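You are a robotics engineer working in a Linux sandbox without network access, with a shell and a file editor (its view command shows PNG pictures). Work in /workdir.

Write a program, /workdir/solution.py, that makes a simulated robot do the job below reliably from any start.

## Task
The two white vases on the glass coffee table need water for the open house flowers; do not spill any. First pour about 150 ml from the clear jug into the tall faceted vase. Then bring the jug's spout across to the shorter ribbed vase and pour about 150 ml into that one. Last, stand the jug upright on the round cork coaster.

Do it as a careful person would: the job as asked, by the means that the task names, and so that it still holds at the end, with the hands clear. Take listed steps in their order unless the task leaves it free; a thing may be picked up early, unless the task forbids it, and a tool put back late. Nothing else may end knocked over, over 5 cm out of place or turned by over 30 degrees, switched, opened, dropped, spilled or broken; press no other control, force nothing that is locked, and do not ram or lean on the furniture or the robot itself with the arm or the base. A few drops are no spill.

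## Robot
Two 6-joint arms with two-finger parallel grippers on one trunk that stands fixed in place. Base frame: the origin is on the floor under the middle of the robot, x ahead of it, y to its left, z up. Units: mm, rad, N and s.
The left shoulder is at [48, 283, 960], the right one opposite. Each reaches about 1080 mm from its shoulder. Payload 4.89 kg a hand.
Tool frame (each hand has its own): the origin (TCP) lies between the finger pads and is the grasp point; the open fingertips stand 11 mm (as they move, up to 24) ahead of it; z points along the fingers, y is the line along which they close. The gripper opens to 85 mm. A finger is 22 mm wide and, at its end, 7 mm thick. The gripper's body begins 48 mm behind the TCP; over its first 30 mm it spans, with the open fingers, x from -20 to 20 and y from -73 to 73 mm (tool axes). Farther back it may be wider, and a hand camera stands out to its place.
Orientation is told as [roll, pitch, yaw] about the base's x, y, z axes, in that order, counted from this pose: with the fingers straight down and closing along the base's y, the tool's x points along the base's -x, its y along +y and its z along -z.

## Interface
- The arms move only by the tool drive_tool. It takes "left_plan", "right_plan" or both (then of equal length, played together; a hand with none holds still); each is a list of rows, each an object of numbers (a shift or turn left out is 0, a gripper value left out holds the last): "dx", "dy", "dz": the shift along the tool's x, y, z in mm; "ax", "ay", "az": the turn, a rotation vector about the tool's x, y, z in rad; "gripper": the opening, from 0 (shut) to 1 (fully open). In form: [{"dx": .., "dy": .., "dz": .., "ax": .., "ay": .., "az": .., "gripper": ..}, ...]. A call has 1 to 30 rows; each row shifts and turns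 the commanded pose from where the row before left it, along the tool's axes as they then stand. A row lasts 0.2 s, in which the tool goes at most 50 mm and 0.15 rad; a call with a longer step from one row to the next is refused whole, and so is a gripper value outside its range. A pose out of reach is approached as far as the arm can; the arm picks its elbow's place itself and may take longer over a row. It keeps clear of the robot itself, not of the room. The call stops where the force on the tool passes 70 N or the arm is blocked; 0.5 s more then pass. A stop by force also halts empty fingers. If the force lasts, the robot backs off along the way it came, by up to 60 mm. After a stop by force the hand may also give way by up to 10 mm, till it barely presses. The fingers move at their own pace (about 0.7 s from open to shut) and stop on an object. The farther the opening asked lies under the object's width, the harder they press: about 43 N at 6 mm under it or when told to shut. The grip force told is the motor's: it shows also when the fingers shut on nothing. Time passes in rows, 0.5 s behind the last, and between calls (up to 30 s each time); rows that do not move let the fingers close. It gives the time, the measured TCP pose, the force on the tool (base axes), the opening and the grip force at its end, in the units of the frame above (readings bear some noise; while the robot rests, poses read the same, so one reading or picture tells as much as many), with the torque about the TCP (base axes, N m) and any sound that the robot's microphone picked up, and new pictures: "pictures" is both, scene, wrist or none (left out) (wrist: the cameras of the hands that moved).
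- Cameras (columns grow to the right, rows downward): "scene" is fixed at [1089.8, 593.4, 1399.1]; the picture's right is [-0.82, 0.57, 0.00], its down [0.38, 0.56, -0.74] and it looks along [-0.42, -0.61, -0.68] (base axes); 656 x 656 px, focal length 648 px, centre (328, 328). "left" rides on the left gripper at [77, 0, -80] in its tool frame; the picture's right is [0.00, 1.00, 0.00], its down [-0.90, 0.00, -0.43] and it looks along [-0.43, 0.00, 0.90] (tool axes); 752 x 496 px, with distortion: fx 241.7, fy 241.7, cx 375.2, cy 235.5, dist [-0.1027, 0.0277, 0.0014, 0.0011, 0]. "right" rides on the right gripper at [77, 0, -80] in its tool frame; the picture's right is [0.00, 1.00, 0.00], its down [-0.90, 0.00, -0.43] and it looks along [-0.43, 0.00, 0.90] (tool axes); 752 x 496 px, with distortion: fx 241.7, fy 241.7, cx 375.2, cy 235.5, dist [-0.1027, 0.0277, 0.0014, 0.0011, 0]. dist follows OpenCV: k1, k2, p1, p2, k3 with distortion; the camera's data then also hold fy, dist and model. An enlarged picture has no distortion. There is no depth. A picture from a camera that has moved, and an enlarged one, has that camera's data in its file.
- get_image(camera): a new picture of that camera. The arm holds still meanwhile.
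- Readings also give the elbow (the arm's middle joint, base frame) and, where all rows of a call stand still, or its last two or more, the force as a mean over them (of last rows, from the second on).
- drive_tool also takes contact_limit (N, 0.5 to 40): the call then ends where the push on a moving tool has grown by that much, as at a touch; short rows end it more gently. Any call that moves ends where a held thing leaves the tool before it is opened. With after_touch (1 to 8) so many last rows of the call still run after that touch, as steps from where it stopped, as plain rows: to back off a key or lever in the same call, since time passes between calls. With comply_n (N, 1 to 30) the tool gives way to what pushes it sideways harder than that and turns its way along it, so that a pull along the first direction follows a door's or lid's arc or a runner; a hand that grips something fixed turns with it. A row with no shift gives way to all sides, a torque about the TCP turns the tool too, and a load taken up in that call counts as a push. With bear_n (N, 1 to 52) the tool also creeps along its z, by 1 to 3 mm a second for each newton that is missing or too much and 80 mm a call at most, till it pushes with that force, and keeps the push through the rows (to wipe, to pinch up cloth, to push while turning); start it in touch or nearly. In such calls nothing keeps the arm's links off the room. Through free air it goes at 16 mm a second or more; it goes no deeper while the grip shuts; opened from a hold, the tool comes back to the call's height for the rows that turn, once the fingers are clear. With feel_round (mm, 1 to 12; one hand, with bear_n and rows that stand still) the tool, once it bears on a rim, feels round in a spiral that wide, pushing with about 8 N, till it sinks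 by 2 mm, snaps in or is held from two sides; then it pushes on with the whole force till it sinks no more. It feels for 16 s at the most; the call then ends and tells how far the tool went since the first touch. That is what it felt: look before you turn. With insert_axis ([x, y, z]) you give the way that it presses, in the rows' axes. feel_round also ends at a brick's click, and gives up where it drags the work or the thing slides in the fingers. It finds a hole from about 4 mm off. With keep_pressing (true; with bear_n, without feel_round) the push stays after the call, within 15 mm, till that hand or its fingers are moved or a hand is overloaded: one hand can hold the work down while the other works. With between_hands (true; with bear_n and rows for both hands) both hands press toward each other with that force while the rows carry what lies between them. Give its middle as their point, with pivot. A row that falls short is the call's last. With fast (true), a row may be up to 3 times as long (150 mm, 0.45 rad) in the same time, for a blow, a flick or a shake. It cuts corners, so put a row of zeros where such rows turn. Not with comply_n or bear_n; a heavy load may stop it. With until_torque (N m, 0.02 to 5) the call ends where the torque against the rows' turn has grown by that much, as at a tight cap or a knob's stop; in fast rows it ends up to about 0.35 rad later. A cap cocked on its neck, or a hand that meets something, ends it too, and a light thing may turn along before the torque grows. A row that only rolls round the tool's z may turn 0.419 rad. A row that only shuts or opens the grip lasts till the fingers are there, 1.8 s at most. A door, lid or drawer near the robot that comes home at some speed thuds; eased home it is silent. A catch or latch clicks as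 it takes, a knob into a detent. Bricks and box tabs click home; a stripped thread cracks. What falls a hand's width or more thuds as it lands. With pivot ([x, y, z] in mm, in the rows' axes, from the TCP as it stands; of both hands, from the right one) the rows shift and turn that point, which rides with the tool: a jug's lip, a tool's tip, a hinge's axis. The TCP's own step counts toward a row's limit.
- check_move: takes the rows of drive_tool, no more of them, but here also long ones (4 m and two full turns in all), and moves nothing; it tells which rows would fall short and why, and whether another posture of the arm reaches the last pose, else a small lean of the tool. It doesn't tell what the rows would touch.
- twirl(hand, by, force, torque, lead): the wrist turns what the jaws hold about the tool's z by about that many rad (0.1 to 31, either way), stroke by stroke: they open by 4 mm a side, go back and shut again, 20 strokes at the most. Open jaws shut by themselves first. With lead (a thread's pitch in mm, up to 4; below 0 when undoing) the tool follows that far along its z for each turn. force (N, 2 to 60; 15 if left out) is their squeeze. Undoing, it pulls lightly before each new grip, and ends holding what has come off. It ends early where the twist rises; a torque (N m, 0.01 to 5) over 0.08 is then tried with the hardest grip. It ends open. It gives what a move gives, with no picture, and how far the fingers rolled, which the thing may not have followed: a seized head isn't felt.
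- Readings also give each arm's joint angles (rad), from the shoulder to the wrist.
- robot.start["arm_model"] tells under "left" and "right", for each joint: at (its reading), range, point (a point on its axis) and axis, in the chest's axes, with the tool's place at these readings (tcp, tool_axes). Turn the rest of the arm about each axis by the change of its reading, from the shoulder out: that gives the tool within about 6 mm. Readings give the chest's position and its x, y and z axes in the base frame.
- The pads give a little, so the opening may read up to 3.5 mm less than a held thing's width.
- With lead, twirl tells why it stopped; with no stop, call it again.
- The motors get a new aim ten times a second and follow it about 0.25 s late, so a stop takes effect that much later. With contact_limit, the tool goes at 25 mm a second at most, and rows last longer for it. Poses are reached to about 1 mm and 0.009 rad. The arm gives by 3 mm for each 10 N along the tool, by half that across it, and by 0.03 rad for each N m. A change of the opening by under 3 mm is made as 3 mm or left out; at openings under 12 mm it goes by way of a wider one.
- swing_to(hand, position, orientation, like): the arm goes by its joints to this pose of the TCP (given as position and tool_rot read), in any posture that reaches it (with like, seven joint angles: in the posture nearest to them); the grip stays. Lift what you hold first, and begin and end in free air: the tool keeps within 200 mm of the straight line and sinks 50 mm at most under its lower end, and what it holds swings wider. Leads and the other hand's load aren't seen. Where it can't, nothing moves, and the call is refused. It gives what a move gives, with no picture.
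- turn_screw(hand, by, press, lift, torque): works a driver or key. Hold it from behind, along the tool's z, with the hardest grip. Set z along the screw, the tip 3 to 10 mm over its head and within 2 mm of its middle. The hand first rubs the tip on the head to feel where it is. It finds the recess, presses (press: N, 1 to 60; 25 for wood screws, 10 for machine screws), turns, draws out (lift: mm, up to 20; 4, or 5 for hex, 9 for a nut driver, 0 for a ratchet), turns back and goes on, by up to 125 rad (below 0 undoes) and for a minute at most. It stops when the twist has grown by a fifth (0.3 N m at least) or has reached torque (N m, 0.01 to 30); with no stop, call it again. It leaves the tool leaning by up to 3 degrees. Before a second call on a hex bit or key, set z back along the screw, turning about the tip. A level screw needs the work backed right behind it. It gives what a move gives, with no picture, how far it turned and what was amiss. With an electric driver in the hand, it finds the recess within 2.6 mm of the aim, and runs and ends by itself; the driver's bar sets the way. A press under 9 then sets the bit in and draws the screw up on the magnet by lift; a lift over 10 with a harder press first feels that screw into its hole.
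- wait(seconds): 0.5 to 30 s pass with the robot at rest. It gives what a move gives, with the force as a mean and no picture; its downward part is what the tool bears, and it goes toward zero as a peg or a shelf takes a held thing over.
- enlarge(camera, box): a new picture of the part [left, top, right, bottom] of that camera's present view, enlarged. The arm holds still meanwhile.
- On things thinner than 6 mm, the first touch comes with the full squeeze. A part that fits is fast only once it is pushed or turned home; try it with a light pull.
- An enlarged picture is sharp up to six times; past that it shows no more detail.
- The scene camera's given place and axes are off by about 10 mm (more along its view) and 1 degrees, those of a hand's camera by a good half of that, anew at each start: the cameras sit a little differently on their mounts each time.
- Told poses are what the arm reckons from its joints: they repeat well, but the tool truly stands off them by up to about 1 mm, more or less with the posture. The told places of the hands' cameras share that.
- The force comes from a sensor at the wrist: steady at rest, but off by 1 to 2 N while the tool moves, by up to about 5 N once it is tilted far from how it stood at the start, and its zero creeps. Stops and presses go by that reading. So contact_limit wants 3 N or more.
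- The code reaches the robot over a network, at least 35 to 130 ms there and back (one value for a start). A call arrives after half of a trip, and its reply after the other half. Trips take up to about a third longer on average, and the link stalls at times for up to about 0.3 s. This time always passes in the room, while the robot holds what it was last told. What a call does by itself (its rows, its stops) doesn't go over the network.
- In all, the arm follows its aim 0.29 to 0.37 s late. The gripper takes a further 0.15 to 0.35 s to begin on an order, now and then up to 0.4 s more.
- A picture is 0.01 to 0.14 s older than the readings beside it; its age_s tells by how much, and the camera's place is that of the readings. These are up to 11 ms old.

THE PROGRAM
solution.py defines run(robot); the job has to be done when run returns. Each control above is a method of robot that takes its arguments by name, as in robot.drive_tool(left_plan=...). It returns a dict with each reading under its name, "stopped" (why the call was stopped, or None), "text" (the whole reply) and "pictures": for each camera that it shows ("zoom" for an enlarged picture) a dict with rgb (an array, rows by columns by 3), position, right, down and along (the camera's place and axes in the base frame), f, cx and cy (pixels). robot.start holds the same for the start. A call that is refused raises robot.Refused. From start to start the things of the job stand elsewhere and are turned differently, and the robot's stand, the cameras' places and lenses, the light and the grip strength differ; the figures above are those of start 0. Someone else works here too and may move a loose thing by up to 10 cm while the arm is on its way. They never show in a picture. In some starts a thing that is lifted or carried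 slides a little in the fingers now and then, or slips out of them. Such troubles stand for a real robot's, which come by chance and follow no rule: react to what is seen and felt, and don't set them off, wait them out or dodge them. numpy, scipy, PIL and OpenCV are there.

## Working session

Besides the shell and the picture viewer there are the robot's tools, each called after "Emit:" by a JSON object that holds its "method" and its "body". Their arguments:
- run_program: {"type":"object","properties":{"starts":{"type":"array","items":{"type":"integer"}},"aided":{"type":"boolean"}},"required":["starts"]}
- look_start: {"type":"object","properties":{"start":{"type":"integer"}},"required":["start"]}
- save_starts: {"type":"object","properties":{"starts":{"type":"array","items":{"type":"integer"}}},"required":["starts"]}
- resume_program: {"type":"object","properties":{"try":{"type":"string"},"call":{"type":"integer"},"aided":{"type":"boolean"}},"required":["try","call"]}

Start 0 reads:
time_s: 0.0
left_position: [504.1, 244.9, 1061.8]
left_tool_rot: [0.0, 0.0, 0.0]
left_force: [0.0, 0.0, 0.0]
left_wrist_torque: [0.0, 0.0, 0.0]
left_opening: 85.1
left_gripper_force: 0.1
left_joint angles: [0.091, -0.059, 0.0, 1.838, 1.777, 1.571, 0.091]
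left_elbow: [33.8, 415.0, 1384.1]
right_position: [666.5, -158.7, 1013.3]
right_tool_rot: [0.0, 0.0, 0.002]
right_force: [0.0, 0.0, 0.0]
right_wrist_torque: [0.0, 0.0, 0.0]
right_opening: 85.1
right_gripper_force: 0.0
right_joint angles: [0.202, 0.403, 0.0, 1.414, 1.817, 1.571, 0.201]
right_elbow: [221.9, -379.9, 1351.0]
chest position: [0.0, 0.1, 959.9]
chest axes: [[1.0, -0.0002, 0.0], [0.0002, 1.0, 0.0], [0.0, 0.0, 1.0]]
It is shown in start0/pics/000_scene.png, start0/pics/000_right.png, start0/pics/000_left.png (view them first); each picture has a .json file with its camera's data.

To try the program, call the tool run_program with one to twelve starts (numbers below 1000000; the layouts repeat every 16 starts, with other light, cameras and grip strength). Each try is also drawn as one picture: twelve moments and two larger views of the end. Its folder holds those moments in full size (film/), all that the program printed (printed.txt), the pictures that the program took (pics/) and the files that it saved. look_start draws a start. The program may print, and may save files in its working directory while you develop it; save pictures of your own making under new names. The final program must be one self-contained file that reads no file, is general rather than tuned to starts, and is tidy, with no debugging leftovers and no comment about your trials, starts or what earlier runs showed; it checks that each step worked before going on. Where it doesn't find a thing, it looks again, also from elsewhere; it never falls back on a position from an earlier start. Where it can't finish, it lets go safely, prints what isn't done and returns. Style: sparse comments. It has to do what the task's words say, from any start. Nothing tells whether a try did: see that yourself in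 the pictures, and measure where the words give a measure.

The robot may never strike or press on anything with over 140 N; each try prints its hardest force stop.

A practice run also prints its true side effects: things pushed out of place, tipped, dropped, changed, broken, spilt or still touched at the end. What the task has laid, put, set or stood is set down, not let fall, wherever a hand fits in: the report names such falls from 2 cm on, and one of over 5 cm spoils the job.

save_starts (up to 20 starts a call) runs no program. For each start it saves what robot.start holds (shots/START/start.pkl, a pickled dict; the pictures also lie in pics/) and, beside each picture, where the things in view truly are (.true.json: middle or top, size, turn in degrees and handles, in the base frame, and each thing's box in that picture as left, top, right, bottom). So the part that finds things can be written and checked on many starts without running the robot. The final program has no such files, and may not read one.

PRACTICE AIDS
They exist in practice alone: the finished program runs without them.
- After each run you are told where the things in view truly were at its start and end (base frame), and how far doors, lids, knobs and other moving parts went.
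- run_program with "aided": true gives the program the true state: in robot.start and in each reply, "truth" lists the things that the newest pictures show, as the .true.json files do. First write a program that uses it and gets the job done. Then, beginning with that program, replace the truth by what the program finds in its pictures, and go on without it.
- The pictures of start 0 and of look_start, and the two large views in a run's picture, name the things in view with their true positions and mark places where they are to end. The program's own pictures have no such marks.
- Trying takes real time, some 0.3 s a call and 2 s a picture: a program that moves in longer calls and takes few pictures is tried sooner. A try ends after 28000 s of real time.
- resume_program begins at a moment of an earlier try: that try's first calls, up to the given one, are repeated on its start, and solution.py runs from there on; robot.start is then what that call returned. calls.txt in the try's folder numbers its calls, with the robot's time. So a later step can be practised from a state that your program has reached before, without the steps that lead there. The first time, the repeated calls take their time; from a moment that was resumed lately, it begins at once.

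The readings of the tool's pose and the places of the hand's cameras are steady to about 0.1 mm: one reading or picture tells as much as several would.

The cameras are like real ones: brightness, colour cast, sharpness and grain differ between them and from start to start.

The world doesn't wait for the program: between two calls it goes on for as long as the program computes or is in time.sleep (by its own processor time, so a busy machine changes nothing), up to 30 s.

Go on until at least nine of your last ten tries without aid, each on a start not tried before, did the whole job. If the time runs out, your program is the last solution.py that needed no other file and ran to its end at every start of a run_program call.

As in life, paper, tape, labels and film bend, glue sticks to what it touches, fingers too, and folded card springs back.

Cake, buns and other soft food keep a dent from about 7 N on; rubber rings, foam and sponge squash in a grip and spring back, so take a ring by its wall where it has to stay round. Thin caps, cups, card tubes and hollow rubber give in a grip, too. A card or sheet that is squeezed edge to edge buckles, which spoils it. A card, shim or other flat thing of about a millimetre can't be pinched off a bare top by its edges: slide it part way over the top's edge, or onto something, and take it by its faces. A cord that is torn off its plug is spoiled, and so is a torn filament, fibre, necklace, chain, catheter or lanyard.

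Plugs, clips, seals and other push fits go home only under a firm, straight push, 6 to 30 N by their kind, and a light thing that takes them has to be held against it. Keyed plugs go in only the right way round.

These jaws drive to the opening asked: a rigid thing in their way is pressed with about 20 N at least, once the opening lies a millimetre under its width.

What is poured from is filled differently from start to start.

```bash
cd /workdir && ls -laR . | head -50 && for f in start0/pics/*.json; do echo $f; cat $f; echo; done; nproc; free -g; python3 -V; pip list 2>/dev/null | head -50
```

```text
.:
total 16
drwxr-xr-x  4 agent agent 4096 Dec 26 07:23 .
drwxr-xr-x 22 root  root  4096 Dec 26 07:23 ..
drwxr-xr-x  2 agent agent 4096 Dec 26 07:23 pics
drwxr-xr-x  3 agent agent 4096 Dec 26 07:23 start0

./pics:
total 8
drwxr-xr-x 2 agent agent 4096 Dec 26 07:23 .
drwxr-xr-x 4 agent agent 4096 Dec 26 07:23 ..

./start0:
total 12
drwxr-xr-x 3 agent agent 4096 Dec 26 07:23 .
drwxr-xr-x 4 agent agent 4096 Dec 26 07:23 ..
drwxr-xr-x 2 agent agent 4096 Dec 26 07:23 pics

./start0/pics:
total 1712
drwxr-xr-x 2 agent agent   4096 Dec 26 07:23 .
drwxr-xr-x 3 agent agent   4096 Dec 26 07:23 ..
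-rw-r--r-- 1 agent agent    269 Jan  1  1970 000_left.json
-rw-r--r-- 1 agent agent 476998 Jan  1  1970 000_left.png
-rw-r--r-- 1 agent agent    272 Jan  1  1970 000_right.json
-rw-r--r-- 1 agent agent 506972 Jan  1  1970 000_right.png
-rw-r--r-- 1 agent agent    197 Jan  1  1970 000_scene.json
-rw-r--r-- 1 agent agent 741620 Jan  1  1970 000_scene.png
start0/pics/000_left.json
{"position": [428.1, 245.3, 1141.3], "right": [0.0008, 1.0, 0.0006], "down": [0.9027, -0.001, 0.4303], "along": [0.4303, 0.0001, -0.9027], "f": 241.7, "cx": 375.2, "cy": 235.5, "fy": 241.7, "dist": [-0.1027, 0.0277, 0.0014, 0.0011, 0], "model": "radial", "age_s": 0.04}
start0/pics/000_right.json
{"position": [589.6, -159.1, 1094.7], "right": [-0.0006, 1.0, 0.0005], "down": [0.9026, 0.0004, 0.4304], "along": [0.4304, 0.0007, -0.9026], "f": 241.7, "cx": 375.2, "cy": 235.5, "fy": 241.7, "dist": [-0.1027, 0.0277, 0.0014, 0.0011, 0], "model": "radial", "age_s": 0.031}
start0/pics/000_scene.json
{"position": [1089.8, 593.4, 1399.1], "right": [-0.8224, 0.5688, 0.0], "down": [0.3844, 0.5558, -0.7371], "along": [-0.4193, -0.6062, -0.6757], "f": 647.6, "cx": 328.0, "cy": 328.0, "age_s": 0.045}
2
               total        used        free      shared  buff/cache   available
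Mem:               3           0           3           0           0           3
Swap:              0           0           0
Python 3.13.15
```

View /workdir/start0/pics/000_scene.png

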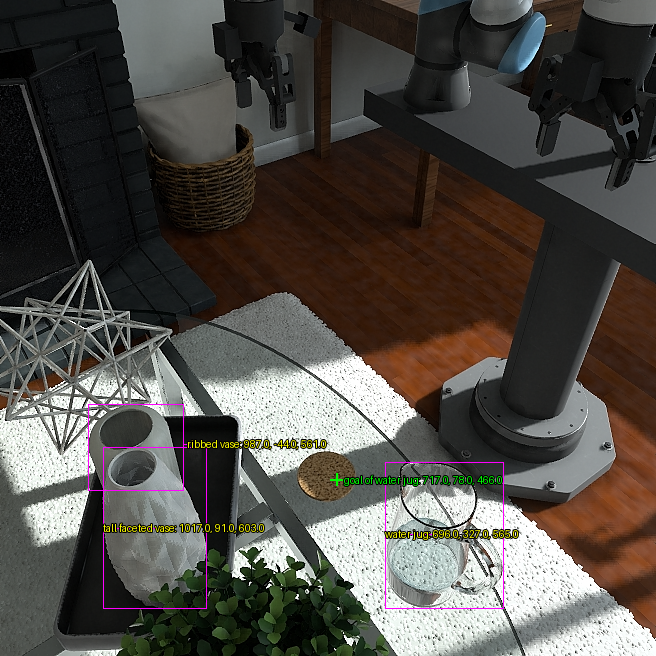

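View /workdir/start0/pics/000_right.png

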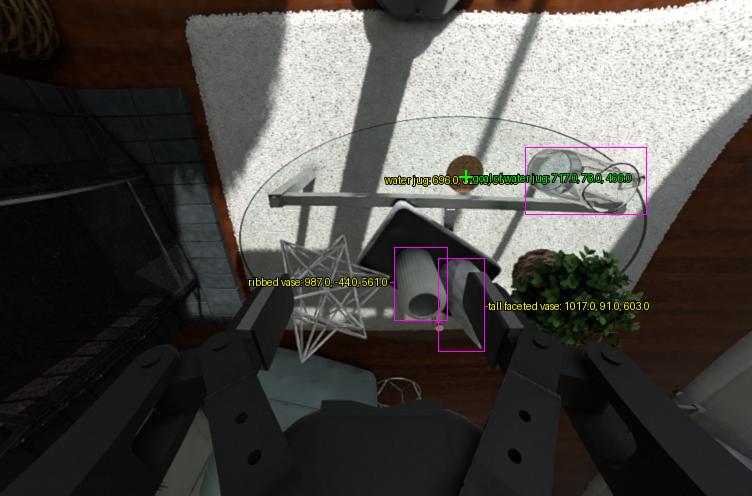

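View /workdir/start0/pics/000_left.png

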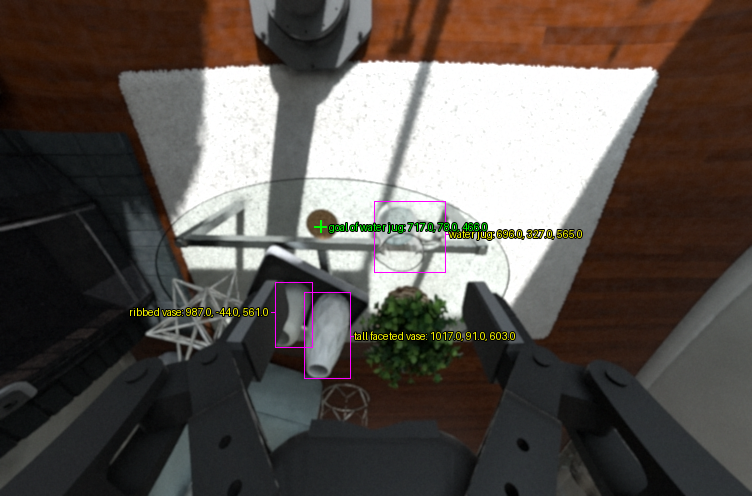

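Emit:
{"method": "save_starts", "body": {"starts": [0,1,2,3,4,5,6,7,8,9,10,11,12,13,14,15]}}

```text
shots/0: start.pkl, pics/000_scene.true.json, pics/000_right.true.json, pics/000_left.true.json
shots/1: start.pkl, pics/000_scene.true.json, pics/000_right.true.json, pics/000_left.true.json
shots/2: start.pkl, pics/000_scene.true.json, pics/000_right.true.json, pics/000_left.true.json
shots/3: start.pkl, pics/000_scene.true.json, pics/000_right.true.json, pics/000_left.true.json
shots/4: start.pkl, pics/000_scene.true.json, pics/000_right.true.json, pics/000_left.true.json
shots/5: start.pkl, pics/000_scene.true.json, pics/000_right.true.json, pics/000_left.true.json
shots/6: start.pkl, pics/000_scene.true.json, pics/000_right.true.json, pics/000_left.true.json
shots/7: start.pkl, pics/000_scene.true.json, pics/000_right.true.json, pics/000_left.true.json
shots/8: start.pkl, pics/000_scene.true.json, pics/000_right.true.json, pics/000_left.true.json
shots/9: start.pkl, pics/000_scene.true.json, pics/000_right.true.json, pics/000_left.true.json
shots/10: start.pkl, pics/000_scene.true.json, pics/000_right.true.json, pics/000_left.true.json
shots/11: start.pkl, pics/000_scene.true.json, pics/000_right.true.json, pics/000_left.true.json
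shots/12: start.pkl, pics/000_scene.true.json, pics/000_right.true.json, pics/000_left.true.json
shots/13: start.pkl, pics/000_scene.true.json, pics/000_right.true.json, pics/000_left.true.json
shots/14: start.pkl, pics/000_scene.true.json, pics/000_right.true.json, pics/000_left.true.json
shots/15: start.pkl, pics/000_scene.true.json, pics/000_right.true.json, pics/000_left.true.json
```

```bash
cd /workdir && ls shots/0 shots/0/pics; cat shots/0/pics/*.true.json; python3 -c "
import pickle,pprint
s=pickle.load(open('shots/0/start.pkl','rb'))
for k,v in s.items():
    if k=='pictures':
        for c,p in v.items(): print(c,{a:(b.shape if a=='rgb' else b) for a,b in p.items()})
    else: print(k); pprint.pprint(v)
"; python3 -c "
import numpy, scipy, cv2, PIL; print(numpy.__version__, scipy.__version__, cv2.__version__, PIL.__version__)
try:
    import matplotlib; print(matplotlib.__version__)
except Exception as e: print(e)
"
```

```text
shots/0:
pics
start.pkl

shots/0/pics:
000_left.json
000_left.png
000_left.true.json
000_right.json
000_right.png
000_right.true.json
000_scene.json
000_scene.png
000_scene.true.json
{"time_s": 0.0, "things": [{"name": "water jug", "centre": [696.0, 327.0, 565.0], "size": [175.0, 119.0, 210.0], "yaw": 97.0, "tilt": 0, "foot_top_z": [460.0, 670.0], "handles": [[686.0, 407.0, 594.0]], "box": [374, 201, 445, 272]}, {"name": "tall faceted vase", "centre": [1017.0, 91.0, 603.0], "size": [128.0, 125.0, 275.0], "yaw": -90.0, "tilt": 0, "foot_top_z": [466.0, 741.0], "box": [304, 292, 350, 378]}, {"name": "ribbed vase", "centre": [987.0, -44.0, 561.0], "size": [116.0, 116.0, 191.0], "yaw": -91.0, "tilt": 0, "foot_top_z": [466.0, 657.0], "box": [275, 282, 312, 347]}, {"name": "coaster", "top": [717.0, 78.0, 466.0], "size": [80.0, 80.0], "yaw":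 179.0}]}{"time_s": 0.0, "things": [{"name": "water jug", "centre": [696.0, 327.0, 565.0], "size": [175.0, 119.0, 210.0], "yaw": 97.0, "tilt": 0, "foot_top_z": [460.0, 670.0], "handles": [[686.0, 407.0, 594.0]], "box": [525, 147, 646, 214]}, {"name": "tall faceted vase", "centre": [1017.0, 91.0, 603.0], "size": [128.0, 125.0, 275.0], "yaw": -90.0, "tilt": 0, "foot_top_z": [466.0, 741.0], "box": [438, 258, 484, 351]}, {"name": "ribbed vase", "centre": [987.0, -44.0, 561.0], "size": [116.0, 116.0, 191.0], "yaw": -91.0, "tilt": 0, "foot_top_z": [466.0, 657.0], "box": [394, 247, 447, 320]}, {"name": "coaster", "top": [717.0, 78.0, 466.0], "size": [80.0, 80.0], "yaw": 179.0}]}{"time_s": 0.0, "things": [{"name": "water jug", "centre": [696.0, 327.0, 565.0], "size": [175.0, 119.0, 210.0], "yaw": 97.0, "tilt": 0, "foot_top_z": [460.0, 670.0], "handles": [[686.0, 407.0, 594.0]], "box": [385, 462, 503, 608]}, {"name": "tall faceted vase", "centre": [1017.0, 91.0, 603.0], "size": [128.0, 125.0, 275.0], "yaw": -90.0, "tilt": 0, "foot_top_z": [466.0, 741.0], "box": [103, 447, 206, 608]}, {"name": "ribbed vase", "centre": [987.0, -44.0, 561.0], "size": [116.0, 116.0, 191.0], "yaw": -91.0, "tilt": 0, "foot_top_z": [466.0, 657.0], "box": [88, 404, 183, 490]}, {"name": "coaster", "top": [717.0, 78.0, 466.0], "size": [80.0, 80.0], "yaw": 179.0}]}stopped
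None
text
('time_s: 0.0\n'
 'left_position: [504.1, 244.9, 1061.8]\n'
 'left_tool_rot: [0.0, 0.0, 0.0]\n'
 'left_force: [0.0, 0.0, 0.0]\n'
 'left_wrist_torque: [0.0, 0.0, 0.0]\n'
 'left_opening: 85.1\n'
 'left_gripper_force: 0.1\n'
 'left_joint angles: [0.091, -0.059, 0.0, 1.838, 1.777, 1.571, 0.091]\n'
 'left_elbow: [33.8, 415.0, 1384.1]\n'
 'right_position: [666.5, -158.7, 1013.3]\n'
 'right_tool_rot: [0.0, 0.0, 0.002]\n'
 'right_force: [0.0, 0.0, 0.0]\n'
 'right_wrist_torque: [0.0, 0.0, 0.0]\n'
 'right_opening: 85.1\n'
 'right_gripper_force: 0.0\n'
 'right_joint angles: [0.202, 0.403, 0.0, 1.414, 1.817, 1.571, 0.201]\n'
 'right_elbow: [221.9, -379.9, 1351.0]\n'
 'chest position: [0.0, 0.1, 959.9]\n'
 'chest axes: [[1.0, -0.0002, 0.0], [0.0002, 1.0, 0.0], [0.0, 0.0, 1.0]]')
time_s
0.0
left_position
[504.1, 244.9, 1061.8]
left_tool_rot
[0.0, 0.0, 0.0]
left_force
[0.0, 0.0, 0.0]
left_wrist_torque
[0.0, 0.0, 0.0]
left_opening
85.1
left_gripper_force
0.1
left_joint angles
[0.091, -0.059, 0.0, 1.838, 1.777, 1.571, 0.091]
left_elbow
[33.8, 415.0, 1384.1]
right_position
[666.5, -158.7, 1013.3]
right_tool_rot
[0.0, 0.0, 0.002]
right_force
[0.0, 0.0, 0.0]
right_wrist_torque
[0.0, 0.0, 0.0]
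right_opening
85.1
right_gripper_force
0.0
right_joint angles
[0.202, 0.403, 0.0, 1.414, 1.817, 1.571, 0.201]
right_elbow
[221.9, -379.9, 1351.0]
chest position
[0.0, 0.1, 959.9]
chest axes
[[1.0, -0.0002, 0.0], [0.0002, 1.0, 0.0], [0.0, 0.0, 1.0]]
scene {'position': array([1089.8,  593.4, 1399.1]), 'right': array([-0.8224,  0.5688,  0.    ]), 'down': array([ 0.3844,  0.5558, -0.7371]), 'along': array([-0.4193, -0.6062, -0.6757]), 'f': 647.6, 'cx': 328.0, 'cy': 328.0, 'age_s': 0.045, 'rgb': (656, 656, 3)}
right {'position': array([ 589.6, -159.1, 1094.7]), 'right': array([-6.e-04,  1.e+00,  5.e-04]), 'down': array([9.026e-01, 4.000e-04, 4.304e-01]), 'along': array([ 4.304e-01,  7.000e-04, -9.026e-01]), 'f': 241.7, 'cx': 375.2, 'cy': 235.5, 'fy': 241.7, 'dist': array([-0.1027,  0.0277,  0.0014,  0.0011,  0.    ]), 'model': 'radial', 'age_s': 0.031, 'rgb': (496, 752, 3)}
left {'position': array([ 428.1,  245.3, 1141.3]), 'right': array([8.e-04, 1.e+00, 6.e-04]), 'down': array([ 0.9027, -0.001 ,  0.4303]), 'along': array([ 4.303e-01,  1.000e-04, -9.027e-01]), 'f': 241.7, 'cx': 375.2, 'cy': 235.5, 'fy': 241.7, 'dist': array([-0.1027,  0.0277,  0.0014,  0.0011,  0.    ]), 'model': 'radial', 'age_s': 0.04, 'rgb': (496, 752, 3)}
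arm_model
{'left': {'at': [0.09076, -0.05986, 0.0, 1.83731, 1.77692, 1.5708, 0.09041],
          'axis': [[0.0, 0.0, -1.0],
                   [0.0905, 0.9959, 0.0],
                   [0.0, 0.0, 0.0],
                   [0.0905, 0.9959, 0.0],
                   [-0.0905, -0.9959, 0.0],
                   [0.9959, -0.0905, -0.0005],
                   [0.0005, 0.0, 1.0]],
          'point': [[60.0, 420.0, 0.0],
                    [47.5, 282.6, 0.0],
                    [47.5, 282.6, 0.0],
                    [34.0, 415.3, 424.2],
                    [416.1, 380.6, 343.8],
                    [404.6, 254.1, 343.8],
                    [504.2, 245.1, 243.8]],
          'range': [[-2.96706, 2.96706],
                    [-1.65806, 1.95477],
                    [0.0, 0.0],
                    [0.03491, 2.86234],
                    [-1.15192, 4.76475],
                    [-2.96706, 2.96706],
                    [-3.05433, 3.05433]],
          'slides': [False, False, False, False, False, False, False],
          'tcp': [504.1, 245.1, 101.7],
          'tool_axes': [[-1.0, 0.0002, 0.0005],
                        [0.0002, 1.0, 0.0],
                        [-0.0005, 0.0, -1.0]]},
 'right': {'at': [0.20246, 0.40247, 0.0, 1.41459, 1.81689, 1.57062, 0.20124],
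           'axis': [[0.0, 0.0, 1.0],
                    [-0.2011, 0.9796, 0.0],
                    [0.0, 0.0, 0.0],
                    [-0.2011, 0.9796, 0.0],
                    [0.2011, -0.9796, 0.0],
                    [-0.9796, -0.2011, 0.0001],
                    [-0.0001, 0.0002, -1.0]],
           'point': [[60.0, -420.0, 0.0],
                     [32.2, -284.8, 0.0],
                     [32.2, -284.8, 0.0],
                     [221.6, -379.7, 391.1],
                     [594.1, -303.2, 295.5],
                     [568.5, -178.8, 295.5],
                     [666.5, -158.7, 195.5]],
           'range': [[-2.96706, 2.96706],
                     [-1.65806, 1.95477],
                     [0.0, 0.0],
                     [0.03491, 2.86234],
                     [-1.15192, 4.76475],
                     [-2.96706, 2.96706],
                     [-3.05433, 3.05433]],
           'slides': [False, False, False, False, False, False, False],
           'tcp': [666.4, -158.6, 53.5],
           'tool_axes': [[-1.0, -0.0012, 0.0001],
                         [-0.0012, 1.0, 0.0002],
                         [-0.0001, 0.0002, -1.0]]}}
2.3.5 1.16.1 4.12.0 12.3.0
No module named 'matplotlib'
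```

```bash
cd /workdir && cat > tab.py <<'E'
import pickle,json,glob,sys,numpy as np
for i in sorted(int(p.split('/')[1]) for p in glob.glob('shots/*')):
    s=pickle.load(open(f'shots/{i}/start.pkl','rb'))
    T={}
    for c in ['scene','left','right']:
        for t in json.load(open(f'shots/{i}/pics/000_{c}.true.json'))['things']: T.setdefault(t['name'],t)
    print(i,'L',s['left_position'],s['left_tool_rot'],'R',s['right_position'],s['right_tool_rot'],'chest',s['chest position'],'cam',s['pictures']['scene']['position'],s['pictures']['scene']['f'],s['pictures']['left']['f'])
    for n,t in T.items():
        print('    ',n,{k:v for k,v in t.items() if k not in('name','box','tilt')})
E
python3 tab.py
python3 -c "
from PIL import Image
for c,(w,h) in dict(scene=(492,492),left=(501,330),right=(501,330)).items():
    im=Image.new('RGB',(w*4,h*4))
    for i in range(16): im.paste(Image.open(f'shots/{i}/pics/000_{c}.png').resize((w,h),Image.LANCZOS),((i%4)*w,(i//4)*h))
    im.save(f'pics/all_{c}.png')
"
```

```text
0 L [504.1, 244.9, 1061.8] [0.0, 0.0, 0.0] R [666.5, -158.7, 1013.3] [0.0, 0.0, 0.002] chest [0.0, 0.1, 959.9] cam [1089.8  593.4 1399.1] 647.6 241.7
     water jug {'centre': [696.0, 327.0, 565.0], 'size': [175.0, 119.0, 210.0], 'yaw': 97.0, 'foot_top_z': [460.0, 670.0], 'handles': [[686.0, 407.0, 594.0]]}
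     tall faceted vase {'centre': [1017.0, 91.0, 603.0], 'size': [128.0, 125.0, 275.0], 'yaw': -90.0, 'foot_top_z': [466.0, 741.0]}
     ribbed vase {'centre': [987.0, -44.0, 561.0], 'size': [116.0, 116.0, 191.0], 'yaw': -91.0, 'foot_top_z': [466.0, 657.0]}
     coaster {'top': [717.0, 78.0, 466.0], 'size': [80.0, 80.0], 'yaw': 179.0}
1 L [638.3, 344.1, 1061.2] [0.0, 0.0, 0.0] R [640.0, -105.7, 989.2] [0.0, 0.0, 0.0] chest [-0.1, 0.2, 960.1] cam [1106.6  553.  1428.3] 684.8 241.7
     water jug {'centre': [756.0, 206.0, 565.0], 'size': [175.0, 119.0, 210.0], 'yaw': -90.0, 'foot_top_z': [460.0, 670.0], 'handles': [[756.0, 125.0, 594.0]]}
     tall faceted vase {'centre': [1043.0, 187.0, 603.0], 'size': [128.0, 125.0, 275.0], 'yaw': -90.0, 'foot_top_z': [466.0, 741.0]}
     ribbed vase {'centre': [948.0, 76.0, 561.0], 'size': [116.0, 116.0, 191.0], 'yaw': -90.0, 'foot_top_z': [466.0, 657.0]}
     coaster {'top': [726.0, 10.0, 466.0], 'size': [80.0, 80.0], 'yaw': -90.0}
2 L [519.9, 479.2, 1027.0] [0.0, 0.0, 0.0] R [544.9, -132.0, 1057.1] [-0.002, -0.002, 0.0] chest [0.0, -0.0, 959.8] cam [ 813.  1080.  1683.5] 891.0 241.7
     water jug {'centre': [780.0, 324.0, 565.0], 'size': [175.0, 119.0, 210.0], 'yaw': -90.0, 'foot_top_z': [460.0, 670.0], 'handles': [[780.0, 243.0, 594.0]]}
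     tall faceted vase {'centre': [1067.0, 305.0, 603.0], 'size': [128.0, 125.0, 275.0], 'yaw': -90.0, 'foot_top_z': [466.0, 741.0]}
     ribbed vase {'centre': [972.0, 194.0, 561.0], 'size': [116.0, 116.0, 191.0], 'yaw': -90.0, 'foot_top_z': [466.0, 657.0]}
     coaster {'top': [750.0, 85.0, 466.0], 'size': [80.0, 80.0], 'yaw': 5.0}
3 L [552.4, 491.2, 1004.3] [0.0, 0.002, 0.0] R [644.4, -167.3, 1004.7] [0.0, 0.0, 0.0] chest [-0.1, 0.0, 959.9] cam [1077.6 -255.7 1376.5] 637.3 241.7
     water jug {'centre': [601.0, 449.0, 565.0], 'size': [175.0, 119.0, 210.0], 'yaw': 102.0, 'foot_top_z': [460.0, 670.0], 'handles': [[585.0, 528.0, 594.0]]}
     tall faceted vase {'centre': [924.0, 157.0, 603.0], 'size': [128.0, 125.0, 275.0], 'yaw': 6.0, 'foot_top_z': [466.0, 741.0]}
     ribbed vase {'centre': [773.0, 76.0, 561.0], 'size': [116.0, 116.0, 191.0], 'yaw': -90.0, 'foot_top_z': [466.0, 657.0]}
     coaster {'top': [555.0, 28.0, 466.0], 'size': [80.0, 80.0], 'yaw': 17.0}
4 L [527.8, 188.3, 1080.7] [0.0, 0.0, 0.0] R [591.3, -210.7, 1052.8] [0.0, 0.0, 0.0] chest [-0.2, 0.1, 959.9] cam [1128.7 -668.  1236.1] 582.5 241.7
     water jug {'centre': [706.0, 233.0, 565.0], 'size': [175.0, 119.0, 210.0], 'yaw': 6.0, 'foot_top_z': [460.0, 670.0], 'handles': [[786.0, 241.0, 594.0]]}
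     tall faceted vase {'centre': [1017.0, 13.0, 603.0], 'size': [128.0, 125.0, 275.0], 'yaw': -90.0, 'foot_top_z': [466.0, 741.0]}
     ribbed vase {'centre': [922.0, -98.0, 561.0], 'size': [116.0, 116.0, 191.0], 'yaw': -90.0, 'foot_top_z': [466.0, 657.0]}
     coaster {'top': [708.0, -285.0, 466.0], 'size': [80.0, 80.0], 'yaw': -177.0}
5 L [658.0, 425.2, 974.3] [0.0, 0.0, 0.0] R [548.1, -116.3, 1003.0] [0.0, 0.0, 0.0] chest [-0.1, -0.1, 959.9] cam [ 899.3  645.8 1439.4] 852.8 241.7
     water jug {'centre': [654.0, 206.0, 565.0], 'size': [175.0, 119.0, 210.0], 'yaw': -90.0, 'foot_top_z': [460.0, 670.0], 'handles': [[654.0, 125.0, 594.0]]}
     tall faceted vase {'centre': [941.0, 187.0, 603.0], 'size': [128.0, 125.0, 275.0], 'yaw': -90.0, 'foot_top_z': [466.0, 741.0]}
     ribbed vase {'centre': [846.0, 76.0, 561.0], 'size': [116.0, 116.0, 191.0], 'yaw': -90.0, 'foot_top_z': [466.0, 657.0]}
     coaster {'top': [621.0, -83.0, 466.0], 'size': [80.0, 80.0], 'yaw': -150.0}
     boxwood sprigs {'centre': [932.0, 446.0, 648.0], 'moves': 'turns', 'axis': [0.0, -1.0, 0.0], 'pivot': [936.0, 445.0, 565.0], 'now': 0.0, 'shut_open': [-10.0, 10.0]}
6 L [577.9, 346.6, 1007.6] [0.0, 0.0, 0.0] R [625.1, -221.9, 983.3] [0.0, 0.0, -0.002] chest [0.1, 0.1, 959.9] cam [1108.1 -466.8 1233.5] 712.6 241.7
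     water jug {'centre': [599.0, 156.0, 565.0], 'size': [175.0, 119.0, 210.0], 'yaw': -90.0, 'foot_top_z': [460.0, 670.0], 'handles': [[599.0, 75.0, 594.0]]}
     tall faceted vase {'centre': [886.0, 137.0, 603.0], 'size': [128.0, 125.0, 275.0], 'yaw': -90.0, 'foot_top_z': [466.0, 741.0]}
     ribbed vase {'centre': [791.0, 26.0, 561.0], 'size': [116.0, 116.0, 191.0], 'yaw': -90.0, 'foot_top_z': [466.0, 657.0]}
     coaster {'top': [569.0, -40.0, 466.0], 'size': [80.0, 80.0], 'yaw': -90.0}
7 L [573.5, 306.8, 1004.9] [0.0, 0.0, 0.0] R [570.0, -237.3, 1016.5] [0.0, 0.0, 0.0] chest [0.0, -0.1, 960.0] cam [ 840.7  681.8 1426.4] 645.3 241.7
     water jug {'centre': [778.0, 315.0, 565.0], 'size': [175.0, 119.0, 210.0], 'yaw': -17.0, 'foot_top_z': [460.0, 670.0], 'handles': [[855.0, 291.0, 594.0]]}
     tall faceted vase {'centre': [1045.0, 82.0, 603.0], 'size': [128.0, 125.0, 275.0], 'yaw': -168.0, 'foot_top_z': [466.0, 741.0]}
     ribbed vase {'centre': [918.0, -67.0, 561.0], 'size': [116.0, 116.0, 191.0], 'yaw': -179.0, 'foot_top_z': [466.0, 657.0]}
     coaster {'top': [698.0, -184.0, 466.0], 'size': [80.0, 80.0], 'yaw': 114.0}
8 L [523.9, 354.9, 985.8] [0.0, -0.002, 0.0] R [525.4, -195.8, 1041.3] [0.0, -0.003, 0.0] chest [0.1, 0.1, 960.1] cam [ 704.4  772.2 1312.7] 657.7 241.7
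     water jug {'centre': [715.0, 206.0, 565.0], 'size': [175.0, 119.0, 210.0], 'yaw': -90.0, 'foot_top_z': [460.0, 670.0], 'handles': [[715.0, 125.0, 594.0]]}
     tall faceted vase {'centre': [1002.0, 187.0, 603.0], 'size': [128.0, 125.0, 275.0], 'yaw': -90.0, 'foot_top_z': [466.0, 741.0]}
     ribbed vase {'centre': [907.0, 76.0, 561.0], 'size': [116.0, 116.0, 191.0], 'yaw': -90.0, 'foot_top_z': [466.0, 657.0]}
     coaster {'top': [680.0, -20.0, 466.0], 'size': [80.0, 80.0], 'yaw': 180.0}
9 L [630.5, 415.8, 1006.9] [0.0, 0.0, 0.0] R [548.9, -112.8, 1063.2] [0.002, -0.002, 0.0] chest [-0.1, 0.0, 959.9] cam [ 851.3  663.3 1488. ] 695.5 241.7
     water jug {'centre': [730.0, 292.0, 565.0], 'size': [175.0, 119.0, 210.0], 'yaw': -90.0, 'foot_top_z': [460.0, 670.0], 'handles': [[730.0, 211.0, 594.0]]}
     tall faceted vase {'centre': [1017.0, 273.0, 603.0], 'size': [128.0, 125.0, 275.0], 'yaw': -90.0, 'foot_top_z': [466.0, 741.0]}
     ribbed vase {'centre': [922.0, 162.0, 561.0], 'size': [116.0, 116.0, 191.0], 'yaw': -90.0, 'foot_top_z': [466.0, 657.0]}
     coaster {'top': [695.0, -18.0, 466.0], 'size': [80.0, 80.0], 'yaw': 3.0}
10 L [504.9, 388.2, 999.4] [0.0, 0.0, 0.0] R [581.2, -172.5, 1035.8] [0.002, -0.001, -0.001] chest [-0.0, 0.1, 960.2] cam [ 790.5  639.1 1410.6] 688.2 241.7
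     water jug {'centre': [581.0, 206.0, 565.0], 'size': [175.0, 119.0, 210.0], 'yaw': -90.0, 'foot_top_z': [460.0, 670.0], 'handles': [[581.0, 125.0, 594.0]]}
     tall faceted vase {'centre': [868.0, 187.0, 603.0], 'size': [128.0, 125.0, 275.0], 'yaw': -90.0, 'foot_top_z': [466.0, 741.0]}
     ribbed vase {'centre': [773.0, 76.0, 561.0], 'size': [116.0, 116.0, 191.0], 'yaw': -90.0, 'foot_top_z': [466.0, 657.0]}
     coaster {'top': [553.0, 22.0, 466.0], 'size': [80.0, 80.0], 'yaw': 99.0}
11 L [500.5, 439.3, 1014.6] [0.0, 0.002, 0.0] R [637.9, -88.9, 981.6] [0.0, -0.002, 0.0] chest [0.0, 0.1, 960.2] cam [ 893.3  740.3 1444.3] 558.4 241.7
     water jug {'centre': [730.0, 328.0, 565.0], 'size': [175.0, 119.0, 210.0], 'yaw': -90.0, 'foot_top_z': [460.0, 670.0], 'handles': [[730.0, 247.0, 594.0]]}
     tall faceted vase {'centre': [1017.0, 309.0, 603.0], 'size': [128.0, 125.0, 275.0], 'yaw': -90.0, 'foot_top_z': [466.0, 741.0]}
     ribbed vase {'centre': [922.0, 198.0, 561.0], 'size': [116.0, 116.0, 191.0], 'yaw': -90.0, 'foot_top_z': [466.0, 657.0]}
     coaster {'top': [706.0, 92.0, 466.0], 'size': [80.0, 80.0], 'yaw': -180.0}
12 L [545.7, 298.1, 1056.1] [0.0, 0.0, 0.0] R [590.0, -156.1, 1070.4] [0.0, 0.0, 0.0] chest [-0.1, -0.1, 960.2] cam [ 981.4  620.9 1399.8] 613.2 241.7
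     water jug {'centre': [727.0, 206.0, 565.0], 'size': [175.0, 119.0, 210.0], 'yaw': -90.0, 'foot_top_z': [460.0, 670.0], 'handles': [[727.0, 125.0, 594.0]]}
     tall faceted vase {'centre': [1014.0, 187.0, 603.0], 'size': [128.0, 125.0, 275.0], 'yaw': -90.0, 'foot_top_z': [466.0, 741.0]}
     ribbed vase {'centre': [919.0, 76.0, 561.0], 'size': [116.0, 116.0, 191.0], 'yaw': -90.0, 'foot_top_z': [466.0, 657.0]}
     coaster {'top': [707.0, -69.0, 466.0], 'size': [80.0, 80.0], 'yaw': 3.0}
13 L [490.6, 361.6, 975.4] [0.0, 0.0, 0.0] R [576.3, -191.2, 997.7] [0.0, 0.0, 0.0] chest [0.0, 0.1, 960.1] cam [ 980.7  796.7 1344.5] 612.8 241.7
     water jug {'centre': [752.0, 391.0, 565.0], 'size': [175.0, 119.0, 210.0], 'yaw': -106.0, 'foot_top_z': [460.0, 670.0], 'handles': [[730.0, 313.0, 594.0]]}
     tall faceted vase {'centre': [1017.0, 138.0, 603.0], 'size': [128.0, 125.0, 275.0], 'yaw': -90.0, 'foot_top_z': [466.0, 741.0]}
     ribbed vase {'centre': [922.0, 27.0, 561.0], 'size': [116.0, 116.0, 191.0], 'yaw': -90.0, 'foot_top_z': [466.0, 657.0]}
     coaster {'top': [709.0, -57.0, 466.0], 'size': [80.0, 80.0], 'yaw': 3.0}
14 L [612.0, 389.1, 1026.3] [0.0, 0.0, -0.002] R [668.0, -150.2, 991.2] [0.0, 0.0, 0.0] chest [0.1, -0.1, 960.0] cam [ 858.9 -511.3 1322.2] 633.2 241.7
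     water jug {'centre': [734.0, 156.0, 565.0], 'size': [175.0, 119.0, 210.0], 'yaw': -90.0, 'foot_top_z': [460.0, 670.0], 'handles': [[734.0, 75.0, 594.0]]}
     tall faceted vase {'centre': [1021.0, 137.0, 603.0], 'size': [128.0, 125.0, 275.0], 'yaw': -90.0, 'foot_top_z': [466.0, 741.0]}
     ribbed vase {'centre': [926.0, 26.0, 561.0], 'size': [116.0, 116.0, 191.0], 'yaw': -90.0, 'foot_top_z': [466.0, 657.0]}
     coaster {'top': [703.0, -7.0, 466.0], 'size': [80.0, 80.0], 'yaw': -108.0}
15 L [549.0, 378.5, 1056.1] [0.0, 0.0, 0.0] R [541.5, -146.1, 1056.3] [0.0, 0.0, -0.002] chest [-0.1, -0.0, 960.0] cam [1019.7  556.1 1442.8] 651.8 241.7
     water jug {'centre': [639.0, 256.0, 565.0], 'size': [175.0, 119.0, 210.0], 'yaw': -90.0, 'foot_top_z': [460.0, 670.0], 'handles': [[639.0, 175.0, 594.0]]}
     tall faceted vase {'centre': [937.0, 264.0, 603.0], 'size': [128.0, 125.0, 275.0], 'yaw': 176.0, 'foot_top_z': [466.0, 741.0]}
     ribbed vase {'centre': [831.0, 126.0, 561.0], 'size': [116.0, 116.0, 191.0], 'yaw': -90.0, 'foot_top_z': [466.0, 657.0]}
     coaster {'top': [609.0, 60.0, 466.0], 'size': [80.0, 80.0], 'yaw': -90.0}
```

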